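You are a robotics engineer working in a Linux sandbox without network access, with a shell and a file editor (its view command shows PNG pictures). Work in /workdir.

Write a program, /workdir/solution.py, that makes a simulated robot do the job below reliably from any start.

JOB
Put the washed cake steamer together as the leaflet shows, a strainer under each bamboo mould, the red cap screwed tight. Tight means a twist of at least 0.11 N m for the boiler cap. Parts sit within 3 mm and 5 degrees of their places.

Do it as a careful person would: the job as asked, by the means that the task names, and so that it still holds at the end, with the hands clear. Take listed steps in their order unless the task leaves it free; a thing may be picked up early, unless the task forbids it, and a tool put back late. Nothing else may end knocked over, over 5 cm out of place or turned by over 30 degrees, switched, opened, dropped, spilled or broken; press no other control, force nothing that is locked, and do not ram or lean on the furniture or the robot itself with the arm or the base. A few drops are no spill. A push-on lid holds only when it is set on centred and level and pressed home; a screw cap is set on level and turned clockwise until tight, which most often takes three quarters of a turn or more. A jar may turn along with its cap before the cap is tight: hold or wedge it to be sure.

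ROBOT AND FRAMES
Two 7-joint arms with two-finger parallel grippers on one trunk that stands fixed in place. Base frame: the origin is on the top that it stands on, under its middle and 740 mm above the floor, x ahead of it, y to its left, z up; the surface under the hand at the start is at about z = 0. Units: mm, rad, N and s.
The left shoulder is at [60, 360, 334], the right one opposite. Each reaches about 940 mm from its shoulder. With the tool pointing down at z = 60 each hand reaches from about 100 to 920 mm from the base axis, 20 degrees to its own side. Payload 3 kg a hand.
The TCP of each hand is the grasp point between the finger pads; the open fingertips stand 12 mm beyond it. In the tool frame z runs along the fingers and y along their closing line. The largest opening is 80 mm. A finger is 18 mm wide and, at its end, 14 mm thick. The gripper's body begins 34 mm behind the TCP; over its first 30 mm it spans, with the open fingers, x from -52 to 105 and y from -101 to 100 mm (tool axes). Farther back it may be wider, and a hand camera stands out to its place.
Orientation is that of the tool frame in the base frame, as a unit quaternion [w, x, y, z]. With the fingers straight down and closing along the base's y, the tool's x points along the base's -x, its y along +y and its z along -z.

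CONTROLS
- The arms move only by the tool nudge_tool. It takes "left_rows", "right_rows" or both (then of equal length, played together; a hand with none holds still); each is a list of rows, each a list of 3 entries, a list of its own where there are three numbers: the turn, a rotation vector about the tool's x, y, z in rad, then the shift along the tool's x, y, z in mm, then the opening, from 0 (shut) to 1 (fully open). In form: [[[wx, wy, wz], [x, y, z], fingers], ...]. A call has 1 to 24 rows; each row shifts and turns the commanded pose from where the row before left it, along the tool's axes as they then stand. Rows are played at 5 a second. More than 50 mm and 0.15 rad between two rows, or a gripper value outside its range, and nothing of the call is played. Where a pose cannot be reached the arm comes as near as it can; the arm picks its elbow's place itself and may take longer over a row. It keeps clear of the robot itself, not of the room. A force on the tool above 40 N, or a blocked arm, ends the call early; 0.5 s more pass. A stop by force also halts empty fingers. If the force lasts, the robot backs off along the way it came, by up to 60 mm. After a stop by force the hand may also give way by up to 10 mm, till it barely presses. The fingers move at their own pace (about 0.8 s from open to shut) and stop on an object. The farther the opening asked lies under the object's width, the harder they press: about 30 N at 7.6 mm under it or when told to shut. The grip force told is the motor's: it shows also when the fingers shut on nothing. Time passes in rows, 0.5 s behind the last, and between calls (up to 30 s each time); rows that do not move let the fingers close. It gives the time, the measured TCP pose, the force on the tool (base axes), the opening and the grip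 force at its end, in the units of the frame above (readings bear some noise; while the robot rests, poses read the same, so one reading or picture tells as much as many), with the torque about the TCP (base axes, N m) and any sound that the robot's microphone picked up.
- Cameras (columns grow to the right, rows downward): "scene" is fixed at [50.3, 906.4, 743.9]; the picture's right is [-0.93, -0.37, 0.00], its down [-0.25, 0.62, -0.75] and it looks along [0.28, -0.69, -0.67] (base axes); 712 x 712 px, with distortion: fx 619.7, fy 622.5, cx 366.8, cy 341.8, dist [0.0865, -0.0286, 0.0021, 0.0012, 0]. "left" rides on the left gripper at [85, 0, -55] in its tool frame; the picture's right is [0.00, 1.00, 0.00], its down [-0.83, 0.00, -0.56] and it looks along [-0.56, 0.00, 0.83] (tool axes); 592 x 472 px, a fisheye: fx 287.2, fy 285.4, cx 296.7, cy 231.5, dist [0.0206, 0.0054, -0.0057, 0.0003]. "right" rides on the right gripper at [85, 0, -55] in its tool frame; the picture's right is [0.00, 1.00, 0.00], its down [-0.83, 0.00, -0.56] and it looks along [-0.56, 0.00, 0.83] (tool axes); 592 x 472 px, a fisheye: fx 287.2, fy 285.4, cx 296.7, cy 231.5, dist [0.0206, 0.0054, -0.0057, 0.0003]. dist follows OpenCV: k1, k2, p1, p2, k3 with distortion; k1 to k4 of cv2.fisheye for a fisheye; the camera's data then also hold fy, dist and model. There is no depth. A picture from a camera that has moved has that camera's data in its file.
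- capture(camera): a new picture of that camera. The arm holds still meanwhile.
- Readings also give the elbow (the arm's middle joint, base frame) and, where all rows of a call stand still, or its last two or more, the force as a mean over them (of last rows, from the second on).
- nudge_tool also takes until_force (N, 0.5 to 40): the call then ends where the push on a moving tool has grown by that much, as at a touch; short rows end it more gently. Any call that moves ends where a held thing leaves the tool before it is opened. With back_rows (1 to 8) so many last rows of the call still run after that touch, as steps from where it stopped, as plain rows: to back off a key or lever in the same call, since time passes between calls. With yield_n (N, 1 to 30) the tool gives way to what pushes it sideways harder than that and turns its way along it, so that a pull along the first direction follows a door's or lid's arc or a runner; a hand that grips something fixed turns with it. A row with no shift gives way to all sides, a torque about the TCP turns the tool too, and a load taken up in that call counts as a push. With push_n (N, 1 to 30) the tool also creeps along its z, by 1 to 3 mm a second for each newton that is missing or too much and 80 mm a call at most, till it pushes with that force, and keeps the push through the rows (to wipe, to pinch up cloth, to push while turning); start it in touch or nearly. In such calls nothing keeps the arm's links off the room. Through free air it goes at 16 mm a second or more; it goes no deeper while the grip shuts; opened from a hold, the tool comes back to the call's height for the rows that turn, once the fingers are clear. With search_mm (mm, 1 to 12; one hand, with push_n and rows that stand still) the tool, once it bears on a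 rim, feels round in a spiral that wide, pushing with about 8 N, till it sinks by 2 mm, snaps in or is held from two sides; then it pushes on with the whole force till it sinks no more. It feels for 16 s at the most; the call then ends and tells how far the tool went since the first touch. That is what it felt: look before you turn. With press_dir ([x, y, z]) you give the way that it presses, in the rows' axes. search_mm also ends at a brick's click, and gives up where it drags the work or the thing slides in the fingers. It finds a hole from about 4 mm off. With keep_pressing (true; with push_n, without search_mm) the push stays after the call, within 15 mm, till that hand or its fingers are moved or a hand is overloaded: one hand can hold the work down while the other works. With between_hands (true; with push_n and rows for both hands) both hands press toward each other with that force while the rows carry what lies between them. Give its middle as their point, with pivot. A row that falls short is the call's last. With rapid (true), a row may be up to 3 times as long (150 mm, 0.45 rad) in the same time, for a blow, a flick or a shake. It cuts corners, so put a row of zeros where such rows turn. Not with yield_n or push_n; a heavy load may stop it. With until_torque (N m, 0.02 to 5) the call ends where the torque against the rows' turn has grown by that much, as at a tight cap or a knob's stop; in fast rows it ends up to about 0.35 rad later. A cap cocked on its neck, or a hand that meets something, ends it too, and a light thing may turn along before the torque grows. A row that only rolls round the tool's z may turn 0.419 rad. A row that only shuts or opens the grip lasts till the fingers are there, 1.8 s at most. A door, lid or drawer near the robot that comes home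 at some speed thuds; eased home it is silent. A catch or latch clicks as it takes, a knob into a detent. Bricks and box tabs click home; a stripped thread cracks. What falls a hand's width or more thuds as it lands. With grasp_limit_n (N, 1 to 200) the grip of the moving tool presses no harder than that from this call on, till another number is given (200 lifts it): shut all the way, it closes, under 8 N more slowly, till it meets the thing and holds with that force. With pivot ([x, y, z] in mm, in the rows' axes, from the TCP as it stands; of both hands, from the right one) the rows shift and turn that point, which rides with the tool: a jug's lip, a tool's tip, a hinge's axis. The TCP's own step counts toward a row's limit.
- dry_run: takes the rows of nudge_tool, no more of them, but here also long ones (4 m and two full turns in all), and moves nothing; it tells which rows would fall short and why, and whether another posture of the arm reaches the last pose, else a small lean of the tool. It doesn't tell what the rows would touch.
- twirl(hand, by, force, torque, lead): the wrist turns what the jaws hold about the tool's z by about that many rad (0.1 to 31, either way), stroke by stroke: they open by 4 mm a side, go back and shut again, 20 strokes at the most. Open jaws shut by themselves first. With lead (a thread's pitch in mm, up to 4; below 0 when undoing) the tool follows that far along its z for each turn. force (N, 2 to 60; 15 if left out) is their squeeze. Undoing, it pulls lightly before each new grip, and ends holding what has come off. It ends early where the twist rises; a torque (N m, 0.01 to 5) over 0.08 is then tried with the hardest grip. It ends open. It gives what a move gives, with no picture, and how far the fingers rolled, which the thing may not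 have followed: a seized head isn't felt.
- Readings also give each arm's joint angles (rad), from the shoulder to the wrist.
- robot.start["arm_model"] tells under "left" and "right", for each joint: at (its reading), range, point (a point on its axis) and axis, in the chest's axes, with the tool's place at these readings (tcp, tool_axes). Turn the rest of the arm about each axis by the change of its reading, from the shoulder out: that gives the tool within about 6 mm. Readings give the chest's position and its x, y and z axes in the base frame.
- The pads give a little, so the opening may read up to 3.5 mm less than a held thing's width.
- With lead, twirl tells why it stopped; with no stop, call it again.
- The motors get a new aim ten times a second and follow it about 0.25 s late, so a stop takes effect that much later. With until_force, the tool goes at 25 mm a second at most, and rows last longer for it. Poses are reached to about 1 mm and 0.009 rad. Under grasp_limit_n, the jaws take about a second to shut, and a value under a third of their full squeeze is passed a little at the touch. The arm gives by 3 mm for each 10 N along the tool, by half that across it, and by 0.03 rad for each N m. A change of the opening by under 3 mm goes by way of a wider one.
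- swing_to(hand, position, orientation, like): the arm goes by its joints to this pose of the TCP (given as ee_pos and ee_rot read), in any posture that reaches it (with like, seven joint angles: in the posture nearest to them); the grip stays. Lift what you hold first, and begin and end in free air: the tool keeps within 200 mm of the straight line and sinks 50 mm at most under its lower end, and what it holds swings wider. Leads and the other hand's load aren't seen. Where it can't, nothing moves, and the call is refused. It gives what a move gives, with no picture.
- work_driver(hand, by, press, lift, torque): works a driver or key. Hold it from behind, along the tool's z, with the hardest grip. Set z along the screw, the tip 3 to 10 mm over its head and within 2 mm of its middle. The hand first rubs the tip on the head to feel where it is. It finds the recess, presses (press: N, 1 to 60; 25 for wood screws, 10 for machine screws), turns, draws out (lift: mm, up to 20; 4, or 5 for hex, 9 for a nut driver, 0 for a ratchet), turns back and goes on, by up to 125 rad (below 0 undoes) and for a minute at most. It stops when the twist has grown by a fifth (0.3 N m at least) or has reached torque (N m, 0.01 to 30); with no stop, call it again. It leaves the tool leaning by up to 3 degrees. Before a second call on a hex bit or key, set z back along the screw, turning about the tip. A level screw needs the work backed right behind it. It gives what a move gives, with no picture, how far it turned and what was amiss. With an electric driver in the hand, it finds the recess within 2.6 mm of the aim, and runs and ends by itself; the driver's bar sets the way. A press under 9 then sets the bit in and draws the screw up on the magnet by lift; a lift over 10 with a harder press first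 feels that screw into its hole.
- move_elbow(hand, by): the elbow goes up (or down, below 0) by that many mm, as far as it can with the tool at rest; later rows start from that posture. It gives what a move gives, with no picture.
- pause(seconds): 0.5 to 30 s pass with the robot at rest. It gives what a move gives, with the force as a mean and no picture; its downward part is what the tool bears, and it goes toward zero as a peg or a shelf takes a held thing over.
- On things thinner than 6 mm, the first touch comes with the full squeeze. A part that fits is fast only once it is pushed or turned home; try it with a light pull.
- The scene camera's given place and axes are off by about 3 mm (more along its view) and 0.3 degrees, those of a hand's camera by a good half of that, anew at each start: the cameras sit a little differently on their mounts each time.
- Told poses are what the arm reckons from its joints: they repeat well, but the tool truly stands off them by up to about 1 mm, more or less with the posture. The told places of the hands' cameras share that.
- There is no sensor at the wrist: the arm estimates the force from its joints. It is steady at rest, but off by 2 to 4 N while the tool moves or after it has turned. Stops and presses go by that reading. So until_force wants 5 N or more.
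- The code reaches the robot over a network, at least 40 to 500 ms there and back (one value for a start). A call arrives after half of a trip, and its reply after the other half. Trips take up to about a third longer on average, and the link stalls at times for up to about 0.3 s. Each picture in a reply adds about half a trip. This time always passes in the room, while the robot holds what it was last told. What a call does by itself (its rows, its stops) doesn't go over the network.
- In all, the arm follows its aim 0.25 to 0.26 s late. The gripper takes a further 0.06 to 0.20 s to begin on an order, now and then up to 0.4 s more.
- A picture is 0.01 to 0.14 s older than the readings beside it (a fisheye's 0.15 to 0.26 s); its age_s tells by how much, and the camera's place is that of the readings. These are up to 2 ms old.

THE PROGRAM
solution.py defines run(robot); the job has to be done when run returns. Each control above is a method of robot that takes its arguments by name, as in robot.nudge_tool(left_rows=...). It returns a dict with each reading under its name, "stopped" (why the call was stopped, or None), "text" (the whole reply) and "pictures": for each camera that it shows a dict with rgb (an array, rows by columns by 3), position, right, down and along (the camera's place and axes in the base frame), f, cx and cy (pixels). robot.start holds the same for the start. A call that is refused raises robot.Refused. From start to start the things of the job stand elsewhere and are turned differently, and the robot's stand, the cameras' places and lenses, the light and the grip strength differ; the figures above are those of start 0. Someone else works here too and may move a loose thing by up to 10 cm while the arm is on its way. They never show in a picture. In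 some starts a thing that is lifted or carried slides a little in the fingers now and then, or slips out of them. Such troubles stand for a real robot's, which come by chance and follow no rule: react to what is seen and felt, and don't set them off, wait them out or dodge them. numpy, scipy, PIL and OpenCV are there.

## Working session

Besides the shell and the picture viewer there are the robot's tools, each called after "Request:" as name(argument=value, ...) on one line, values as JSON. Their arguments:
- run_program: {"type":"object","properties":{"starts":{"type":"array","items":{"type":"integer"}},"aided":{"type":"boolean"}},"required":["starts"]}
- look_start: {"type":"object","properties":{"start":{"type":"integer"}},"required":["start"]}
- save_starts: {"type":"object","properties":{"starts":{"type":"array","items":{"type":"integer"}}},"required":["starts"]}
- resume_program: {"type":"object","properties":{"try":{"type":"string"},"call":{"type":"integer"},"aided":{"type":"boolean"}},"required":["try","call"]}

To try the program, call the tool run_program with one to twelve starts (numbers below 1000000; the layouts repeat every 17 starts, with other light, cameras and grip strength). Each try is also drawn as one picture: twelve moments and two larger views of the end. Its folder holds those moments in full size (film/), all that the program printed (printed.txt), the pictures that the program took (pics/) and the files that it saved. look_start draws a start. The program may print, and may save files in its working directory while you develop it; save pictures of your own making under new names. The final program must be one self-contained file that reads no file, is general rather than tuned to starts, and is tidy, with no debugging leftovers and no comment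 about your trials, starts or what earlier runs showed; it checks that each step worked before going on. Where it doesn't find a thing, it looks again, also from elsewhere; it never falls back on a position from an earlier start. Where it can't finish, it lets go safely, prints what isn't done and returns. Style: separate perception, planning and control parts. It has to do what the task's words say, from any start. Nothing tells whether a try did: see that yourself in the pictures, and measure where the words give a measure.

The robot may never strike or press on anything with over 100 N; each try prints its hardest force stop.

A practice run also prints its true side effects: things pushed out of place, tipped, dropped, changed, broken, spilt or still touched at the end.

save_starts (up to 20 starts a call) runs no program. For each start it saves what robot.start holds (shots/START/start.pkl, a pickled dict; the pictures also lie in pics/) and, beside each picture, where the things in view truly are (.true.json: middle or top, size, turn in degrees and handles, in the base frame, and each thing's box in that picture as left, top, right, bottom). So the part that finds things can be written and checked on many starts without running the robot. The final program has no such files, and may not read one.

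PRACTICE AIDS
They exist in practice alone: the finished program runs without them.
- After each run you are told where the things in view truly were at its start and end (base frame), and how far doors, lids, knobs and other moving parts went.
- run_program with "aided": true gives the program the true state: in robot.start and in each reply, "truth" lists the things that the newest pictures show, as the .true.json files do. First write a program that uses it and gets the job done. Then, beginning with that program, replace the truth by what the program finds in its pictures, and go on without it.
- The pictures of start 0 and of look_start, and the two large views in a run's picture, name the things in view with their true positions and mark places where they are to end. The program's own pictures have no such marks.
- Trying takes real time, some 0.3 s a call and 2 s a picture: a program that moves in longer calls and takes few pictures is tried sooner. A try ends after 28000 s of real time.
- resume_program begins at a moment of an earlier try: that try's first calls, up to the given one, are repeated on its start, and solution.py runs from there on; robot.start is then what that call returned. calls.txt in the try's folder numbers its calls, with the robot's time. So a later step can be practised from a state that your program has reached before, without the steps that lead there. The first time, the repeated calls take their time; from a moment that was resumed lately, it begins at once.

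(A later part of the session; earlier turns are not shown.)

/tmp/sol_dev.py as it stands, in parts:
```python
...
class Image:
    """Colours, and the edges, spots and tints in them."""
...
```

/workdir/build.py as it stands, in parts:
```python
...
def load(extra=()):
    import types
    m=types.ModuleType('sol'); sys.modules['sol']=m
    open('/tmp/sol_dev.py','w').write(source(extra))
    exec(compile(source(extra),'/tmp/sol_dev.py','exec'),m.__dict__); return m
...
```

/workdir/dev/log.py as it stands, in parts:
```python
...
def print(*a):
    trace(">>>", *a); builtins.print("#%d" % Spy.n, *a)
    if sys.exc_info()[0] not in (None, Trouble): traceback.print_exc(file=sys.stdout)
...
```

View /workdir/my/end027.png

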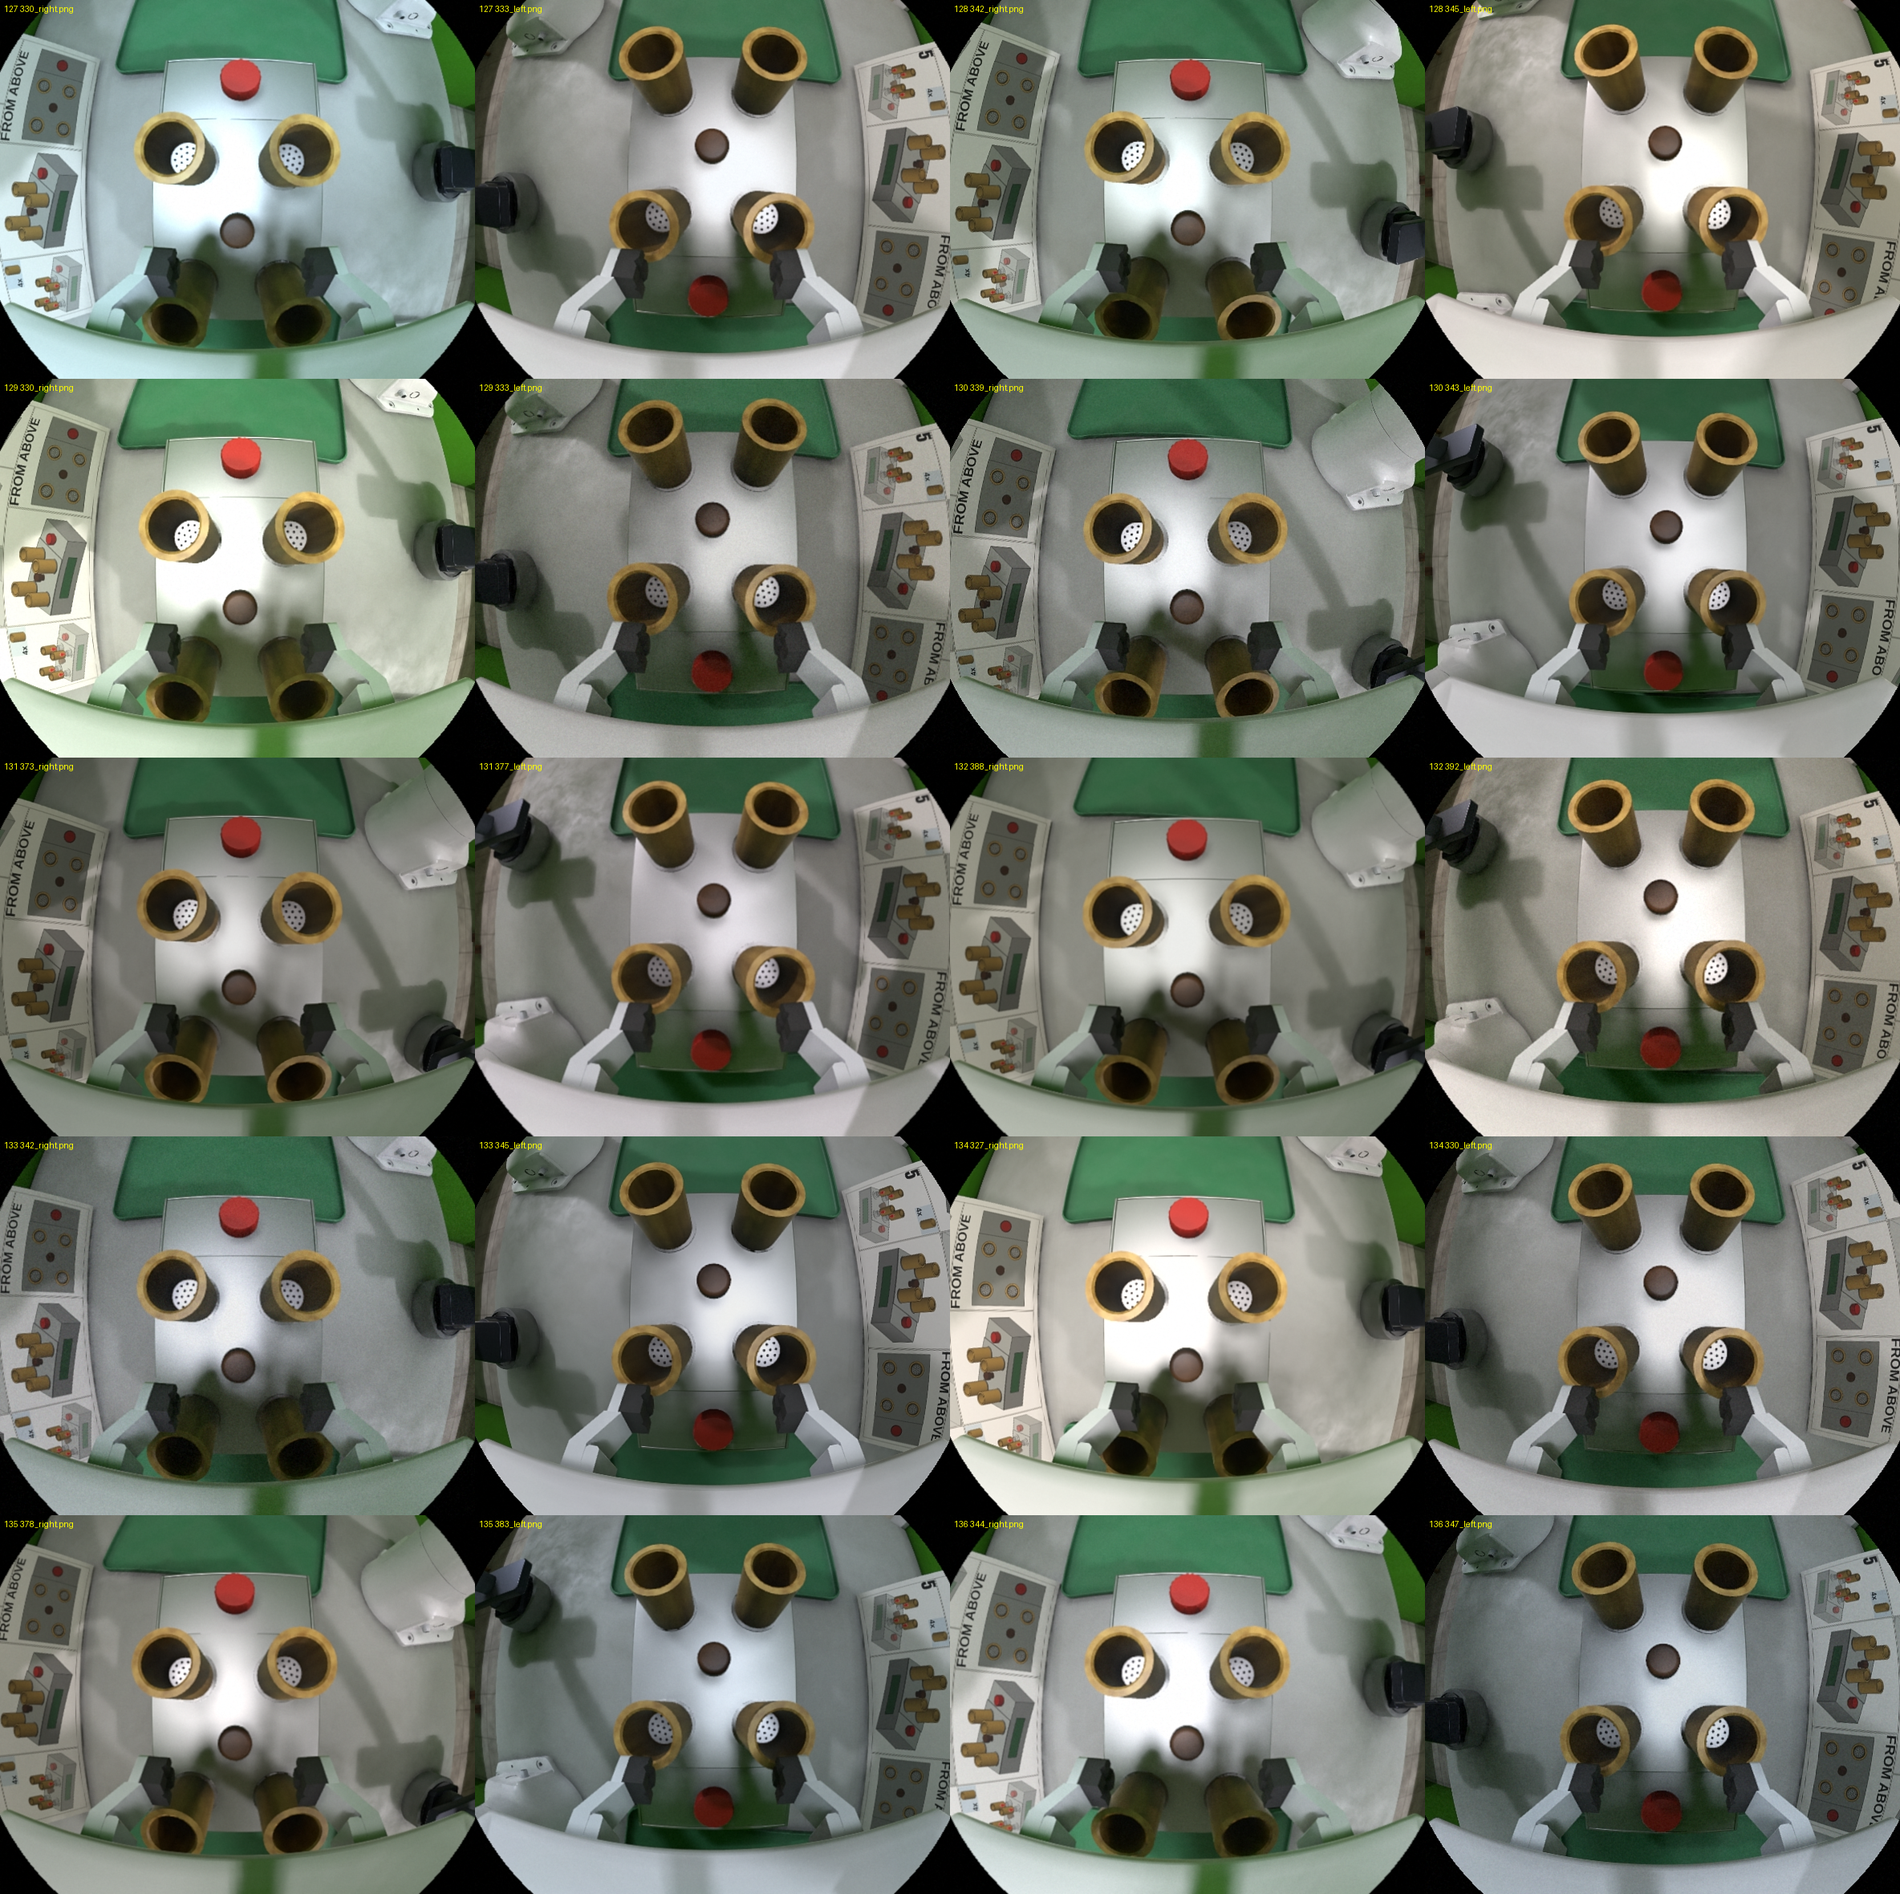

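View /workdir/runs/027_start132/film.png

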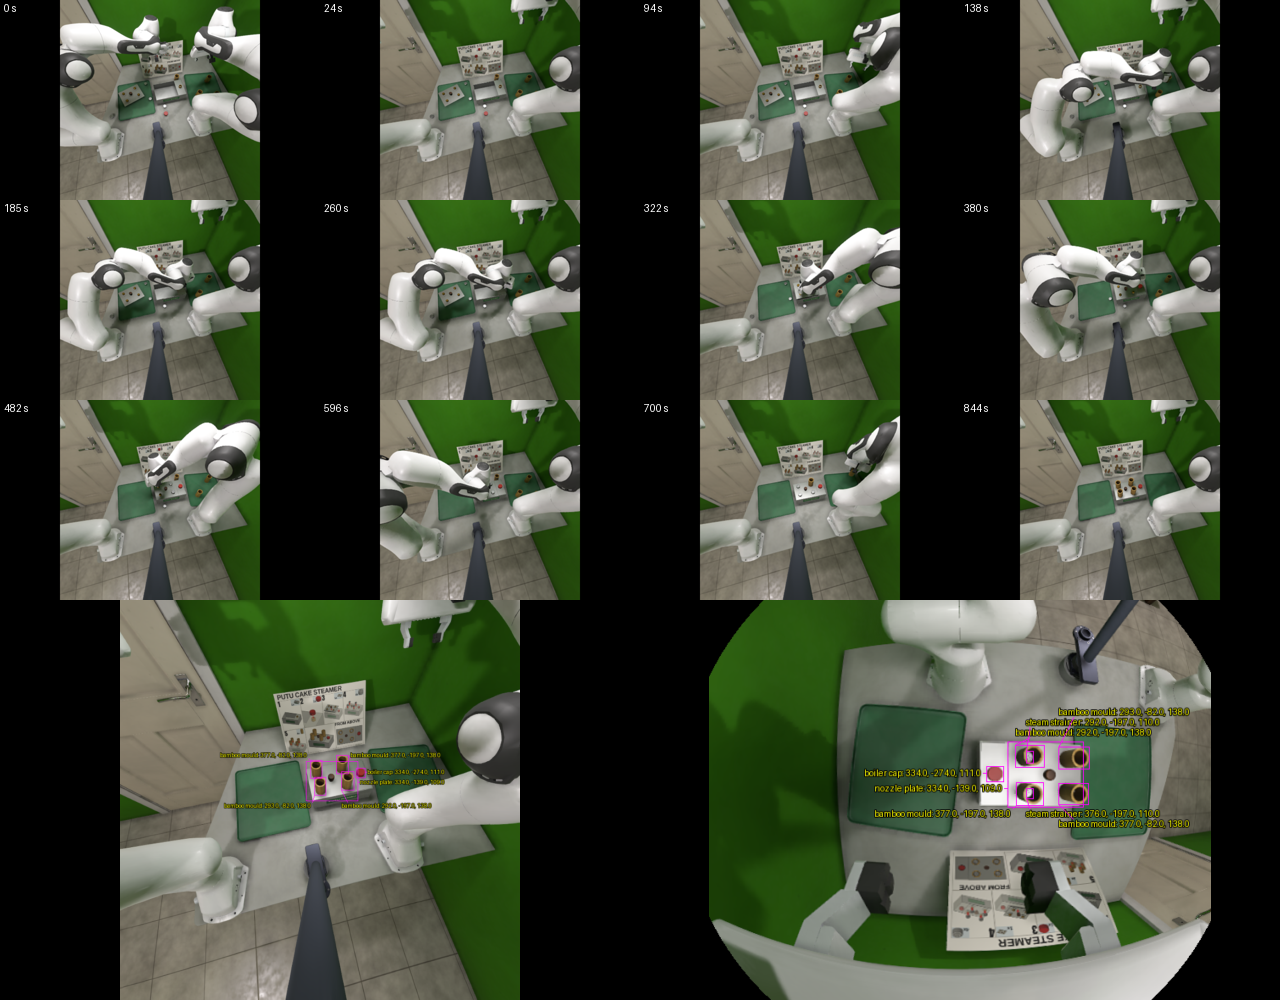

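```bash
cd /workdir && python3 - <<'E'
from PIL import Image, ImageDraw
import glob, json
W,H=592,472
f=sorted(glob.glob('runs/027_start132/pics/*.png'))
for i,k in enumerate(f):
    print(i,k.split('/')[-1],json.load(open(k[:-3]+'json'))['position'],end=' | ')
E
```

```text
0 000_left.png [467.2, -97.2, 327.9] | 1 000_right.png [306.3, -417.5, 400.3] | 2 000_scene.png [-99.9, -14.4, 891.9] | 3 010_left.png [310.9, 560.3, 359.6] | 4 013_left.png [310.6, 340.2, 359.8] | 5 015_left.png [310.3, 120.5, 360.1] | 6 019_right.png [309.1, -99.4, 360.2] | 7 021_right.png [309.3, -300.3, 359.9] | 8 025_right.png [309.1, -530.5, 360.3] | 9 032_left.png [68.4, -79.1, 174.3] | 10 037_left.png [67.6, -77.2, 96.3] | 11 043_left.png [68.5, -78.8, 174.3] | 12 047_left.png [278.8, -259.8, 237.5] | 13 049_left.png [253.4, -253.0, 238.0] | 14 052_left.png [253.9, -253.8, 192.6] | 15 057_left.png [254.5, -252.9, 240.3] | 16 060_left.png [279.3, -260.1, 241.2] | 17 062_left.png [250.8, -263.9, 240.1] | 18 064_left.png [251.0, -263.8, 240.1] | 19 079_left.png [391.7, -338.0, 241.7] | 20 083_right.png [335.6, -175.3, 309.6] | 21 087_right.png [366.1, 104.8, 199.4] | 22 091_right.png [366.1, 102.9, 126.0] | 23 097_right.png [366.6, 104.7, 198.4] | 24 099_right.png [275.0, -201.9, 235.9] | 25 101_right.png [275.1, -201.8, 235.9] | 26 104_right.png [274.4, -202.1, 197.3] | 27 109_right.png [274.4, -202.3, 236.8] | 28 111_right.png [274.4, -202.2, 236.7] | 29 116_left.png [553.9, 87.3, 179.4] | 30 120_left.png [555.2, 88.4, 100.9] | 31 126_left.png [554.2, 87.2, 179.5] | 32 128_left.png [437.2, -207.5, 231.9] | 33 130_left.png [464.0, -208.9, 231.8] | 34 132_left.png [464.0, -209.4, 196.8] | 35 137_left.png [464.3, -209.4, 231.8] | 36 140_left.png [438.3, -206.9, 232.0] | 37 145_right.png [317.1,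 -32.4, 216.1] | 38 150_right.png [316.0, -31.9, 138.5] | 39 155_right.png [316.7, -32.3, 216.8] | 40 157_right.png [293.1, -194.0, 267.4] | 41 159_right.png [292.9, -242.1, 267.8] | 42 161_right.png [293.1, -242.7, 232.2] | 43 166_right.png [293.2, -242.2, 232.6] | 44 171_right.png [294.0, -242.2, 268.2] | 45 173_right.png [292.5, -193.2, 267.7] | 46 175_right.png [365.2, 273.0, 165.0] | 47 180_right.png [326.5, 287.0, 86.6] | 48 185_right.png [365.8, 272.8, 165.8] | 49 187_right.png [441.2, -66.1, 222.1] | 50 189_right.png [464.7, -58.3, 221.8] | 51 192_right.png [464.9, -58.5, 186.4] | 52 197_right.png [464.8, -58.5, 222.7] | 53 199_right.png [441.3, -66.4, 222.3] | 54 203_left.png [249.6, -101.5, 217.0] | 55 208_left.png [250.6, -100.1, 139.0] | 56 213_left.png [250.3, -100.8, 217.5] | 57 215_left.png [274.4, -88.0, 272.3] | 58 217_left.png [327.1, -73.1, 272.3] | 59 219_left.png [327.4, -72.2, 238.0] | 60 224_left.png [327.5, -72.5, 237.1] | 61 228_left.png [327.8, -72.2, 237.6] | 62 235_left.png [321.4, -67.7, 269.9] | 63 241_left.png [293.2, 7.7, 216.0] | 64 245_left.png [291.6, 7.0, 197.7] | 65 250_left.png [292.4, 7.6, 216.5] | 66 253_left.png [301.6, -23.2, 230.4] | 67 255_left.png [302.9, 6.0, 230.1] | 68 257_left.png [303.2, 5.7, 195.3] | 69 261_left.png [303.1, 4.8, 194.7] | 70 265_left.png [303.5, 4.5, 196.1] | 71 271_left.png [304.4, 6.9, 227.3] | 72 273_left.png [301.3, -22.5, 229.8] | 73 277_left.png [545.1, -340.9, 215.9] | 74 281_left.png [545.6, -340.8, 155.3] | 75 286_left.png [545.6, -340.9, 215.7] | 76 288_left.png [435.2, -175.9, 270.2] | 77 290_left.png [457.2, -162.9, 269.5] | 78 292_left.png [456.5, -163.3, 239.1] | 79 298_left.png [456.8, -162.4, 270.2] | 80 300_left.png [434.8, -174.8, 269.9] | 81 305_right.png [337.0, -535.0, 231.1] | 82 309_right.png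 [336.1, -534.8, 169.7] | 83 315_right.png [336.4, -534.2, 231.5] | 84 317_right.png [256.6, -227.1, 320.8] | 85 319_right.png [231.3, -244.3, 281.0] | 86 321_right.png [230.8, -244.1, 249.8] | 87 326_right.png [230.0, -245.4, 281.0] | 88 328_right.png [256.1, -228.1, 320.8] | 89 333_left.png [246.7, -480.2, 254.8] | 90 338_left.png [228.7, -471.8, 194.2] | 91 343_left.png [247.0, -479.8, 255.3] | 92 346_left.png [383.0, -80.1, 304.9] | 93 348_left.png [340.5, -103.4, 305.5] | 94 350_left.png [339.7, -102.5, 274.3] | 95 355_left.png [339.5, -102.7, 306.0] | 96 357_left.png [382.7, -79.8, 305.7] | 97 361_right.png [174.5, -558.5, 255.8] | 98 365_right.png [172.2, -558.0, 195.2] | 99 370_right.png [173.4, -557.6, 255.9] | 100 374_right.png [290.7, -79.9, 305.3] | 101 376_right.png [314.5, -119.8, 305.6] | 102 378_right.png [314.8, -119.5, 274.4] | 103 384_right.png [315.1, -119.9, 306.0] | 104 386_right.png [289.5, -80.1, 305.2] | 105 388_right.png [334.7, -176.7, 310.2] | 106 392_left.png [336.2, -175.6, 309.5] | 
```

```bash
cd /workdir && python3 - <<'E'
from PIL import Image, ImageDraw
import glob, json
W,H=592,472
f=sorted(glob.glob('runs/027_start132/pics/*.png'))
idx=[40,42,43,44,56,59,60,61,62,63,65,68,69,70,71,76]
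s=Image.new('RGB',(W*4,H*4))
for i,k in enumerate(idx):
    im=Image.open(f[k]).convert('RGB')
    ImageDraw.Draw(im).text((5,5),f[k].split("/")[-1],fill=(255,255,0))
    s.paste(im,((i%4)*W,(i//4)*H))
s.save('my/s132.png')
E
```

```text
(no output)
```

View /workdir/my/s132.png

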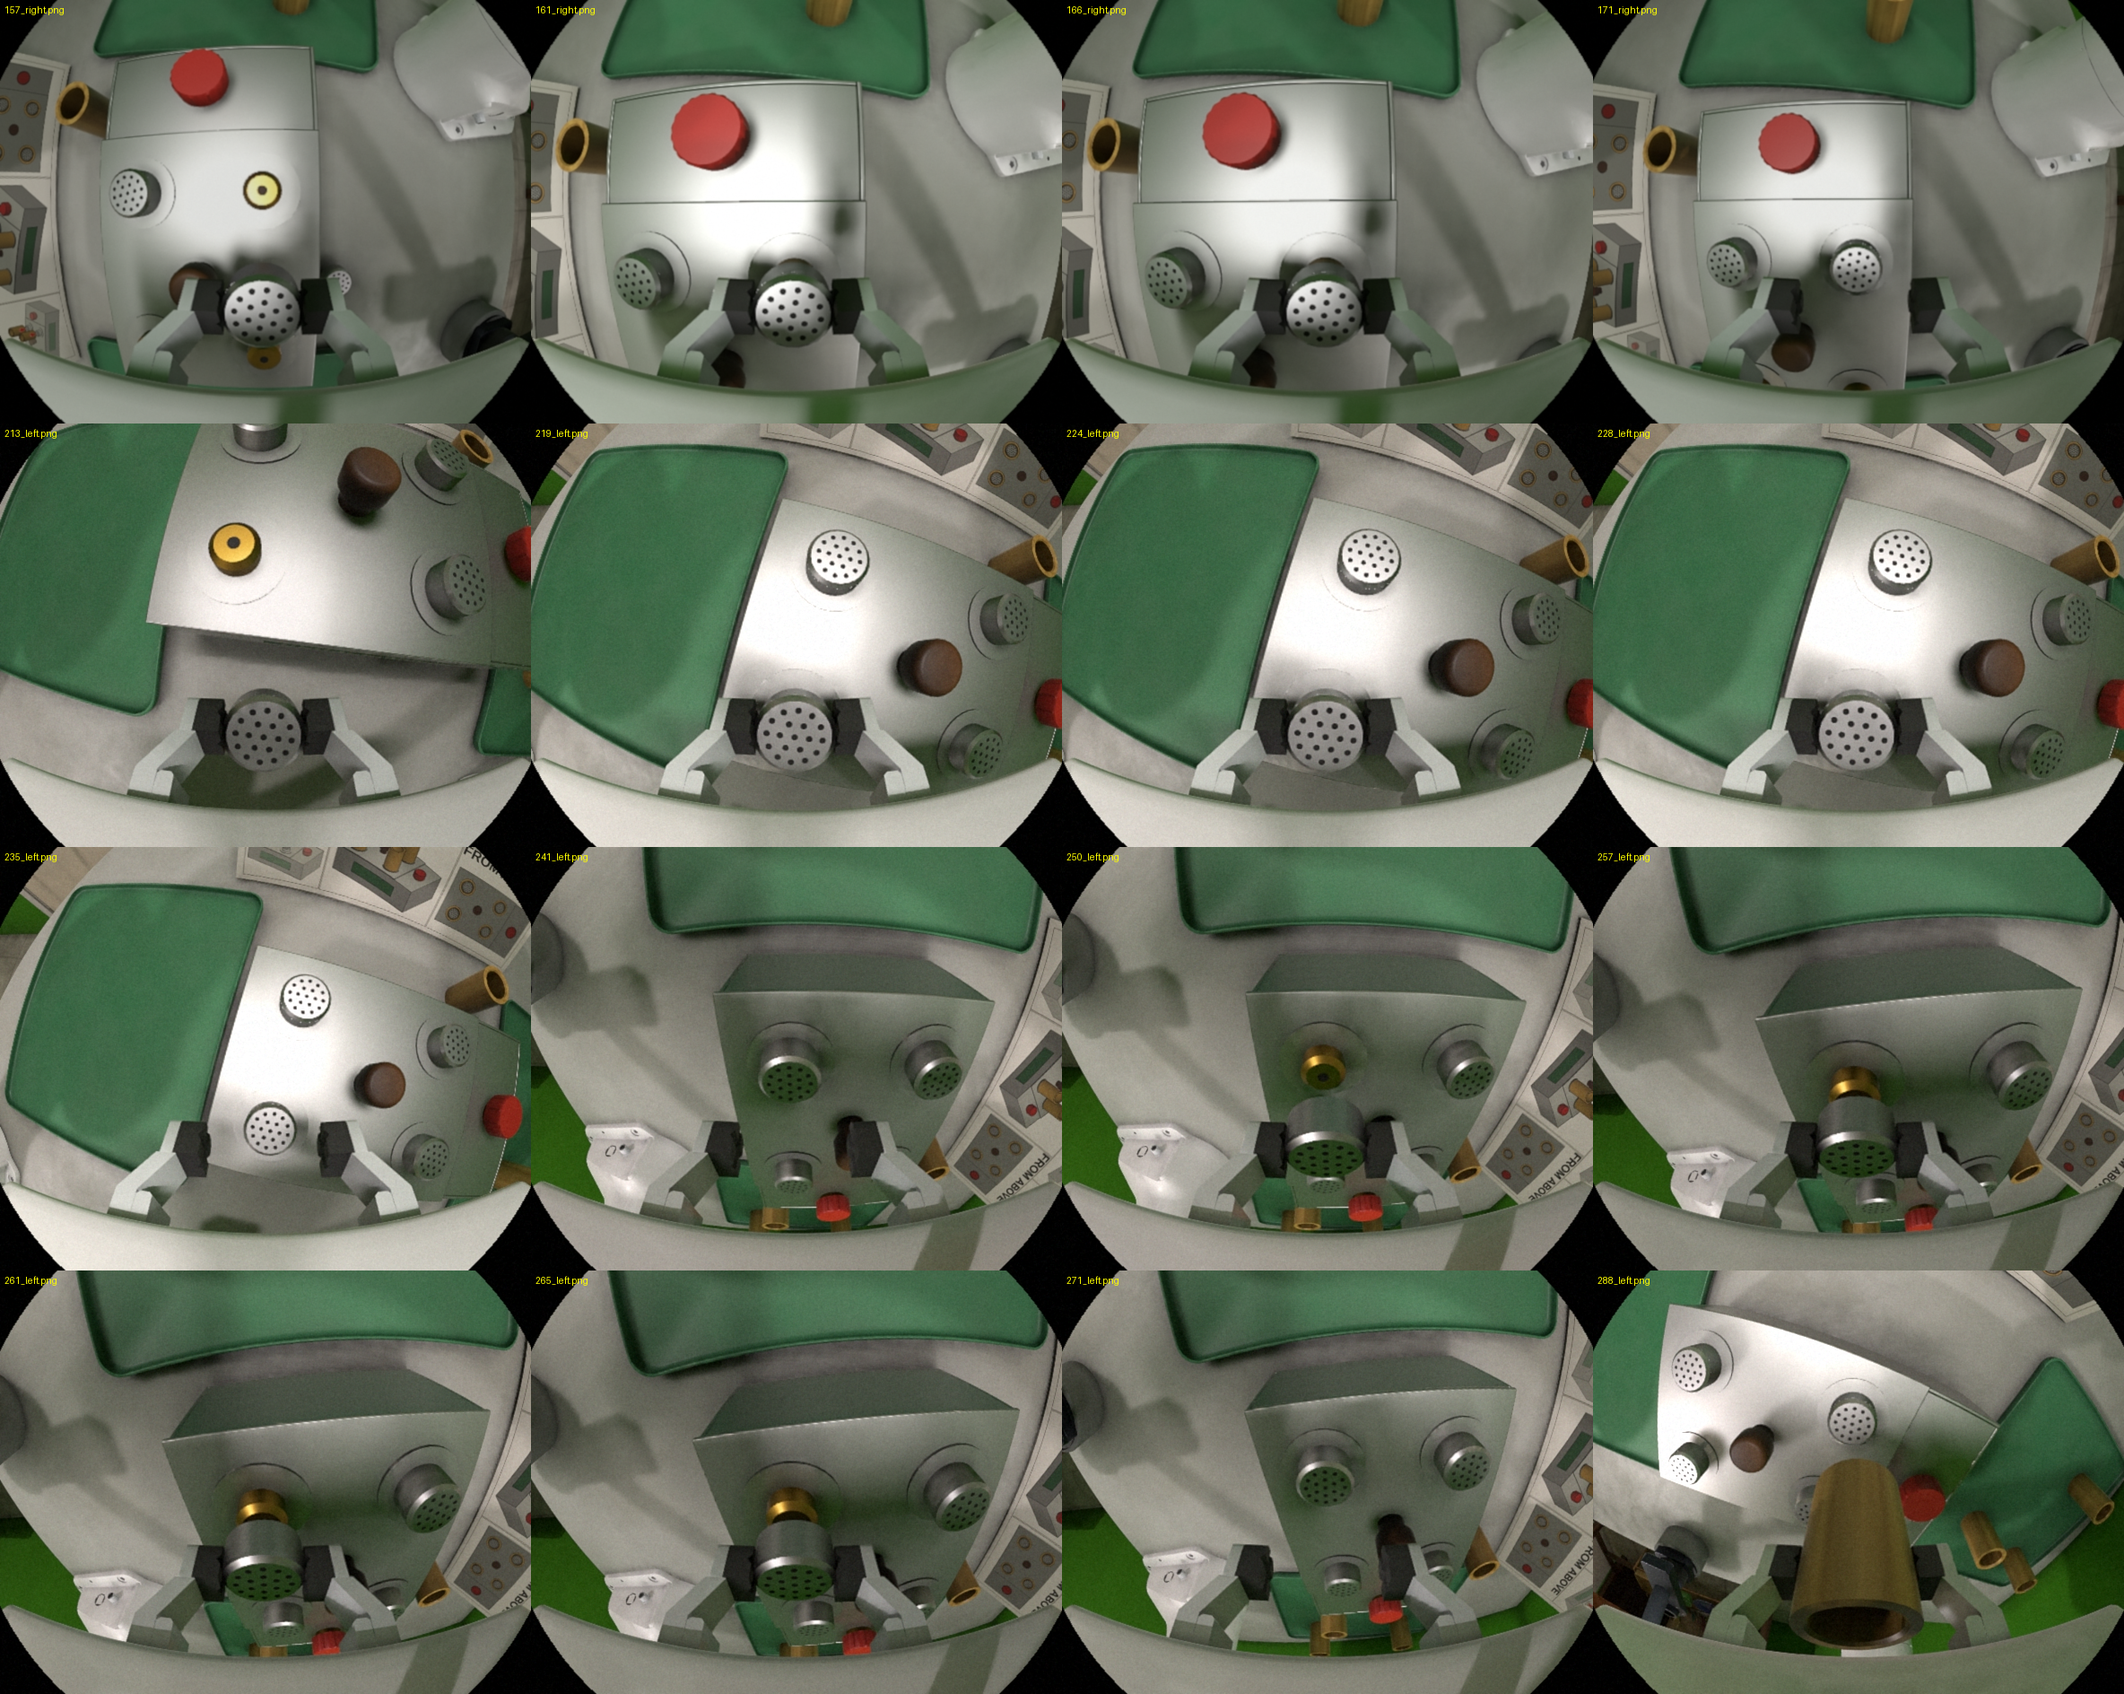

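```bash
cd /workdir && cat > q24.py <<'E'
import sys, glob, json
import numpy as np, cv2
from PIL import Image, ImageDraw
run, starts = sys.argv[1], [int(a) for a in sys.argv[2:]]
W,H=592,472
n=len(starts)
s=Image.new('RGB',(W*4,H*((n+3)//4)))
for i,st in enumerate(starts):
    f=sorted(glob.glob(f'runs/{run}_start{st}/pics/*.png'))
    held=[]
    for k in f[3:]:
        im=cv2.cvtColor(cv2.imread(k),cv2.COLOR_BGR2HSV)[300:380,270:325]
        share=((im[...,0]>10)&(im[...,0]<35)&(im[...,1]>110)).mean()
        held.append(share>0.75)
    first=next(j for j in range(20,len(held)-1) if held[j] and held[j+1])
    k=f[3+first+1]
    im=Image.open(k).convert('RGB')
    ImageDraw.Draw(im).text((5,5),f'{st} {k.split("/")[-1]}',fill=(255,255,0))
    s.paste(im,((i%4)*W,(i//4)*H))
s.save(f'my/four{run}.png')
E
python3 q24.py 027 127 128 129 130 131 132 133 134 135 136; cat t_wall2.py; cat build.py
```

```text
import sys; A=sys.argv
from t_right import *
n,kind,q,xy=15,STRAINER,2,(433,131)
f,j,t,mine=setup(n,kind,q or 2,1); sc=j.scene
t.pose=pose([*xy,sc.ground(np.array([*xy,0.]))])@tipped(kind,q*np.pi/2); mine.pose=t.pose.copy(); t0=time.time()
for o in list(sc.things):
    if o is not mine and not o.fitted and np.linalg.norm(o.middle-mine.middle)<150: sc.things.remove(o); f.things[:]=[x for x in f.things if np.linalg.norm(x.middle-o.middle)>1]
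def spy(obj,name):
    g=getattr(obj,name)
    def h(*a,**k):
        r=g(*a,**k); print(name,r if not isinstance(r,Approach) else (r.side,r.grip.cost)); return r
    setattr(obj,name,h)
for nm in ('pick','can_follow'): spy(j.planner,nm)
spy(j,'go')
for _ in range(4):
    if mine.quarters: print(j.put_aside(mine),mine.quarters,mine.middle)
import sys,glob,os
def source(extra=()):
    return '\n\n\n'.join(open(f).read().strip('\n') for f in sorted(glob.glob('/workdir/src/[0-9]*.py'))+list(extra))+'\n'
def load(extra=()):
    import types
    m=types.ModuleType('sol'); sys.modules['sol']=m
    open('/tmp/sol_dev.py','w').write(source(extra))
    exec(compile(source(extra),'/tmp/sol_dev.py','exec'),m.__dict__); return m
if __name__=='__main__':
    open('/workdir/solution.py','w').write(source(['/workdir/dev/'+e+'.py' for e in sys.argv[1:]]))
```

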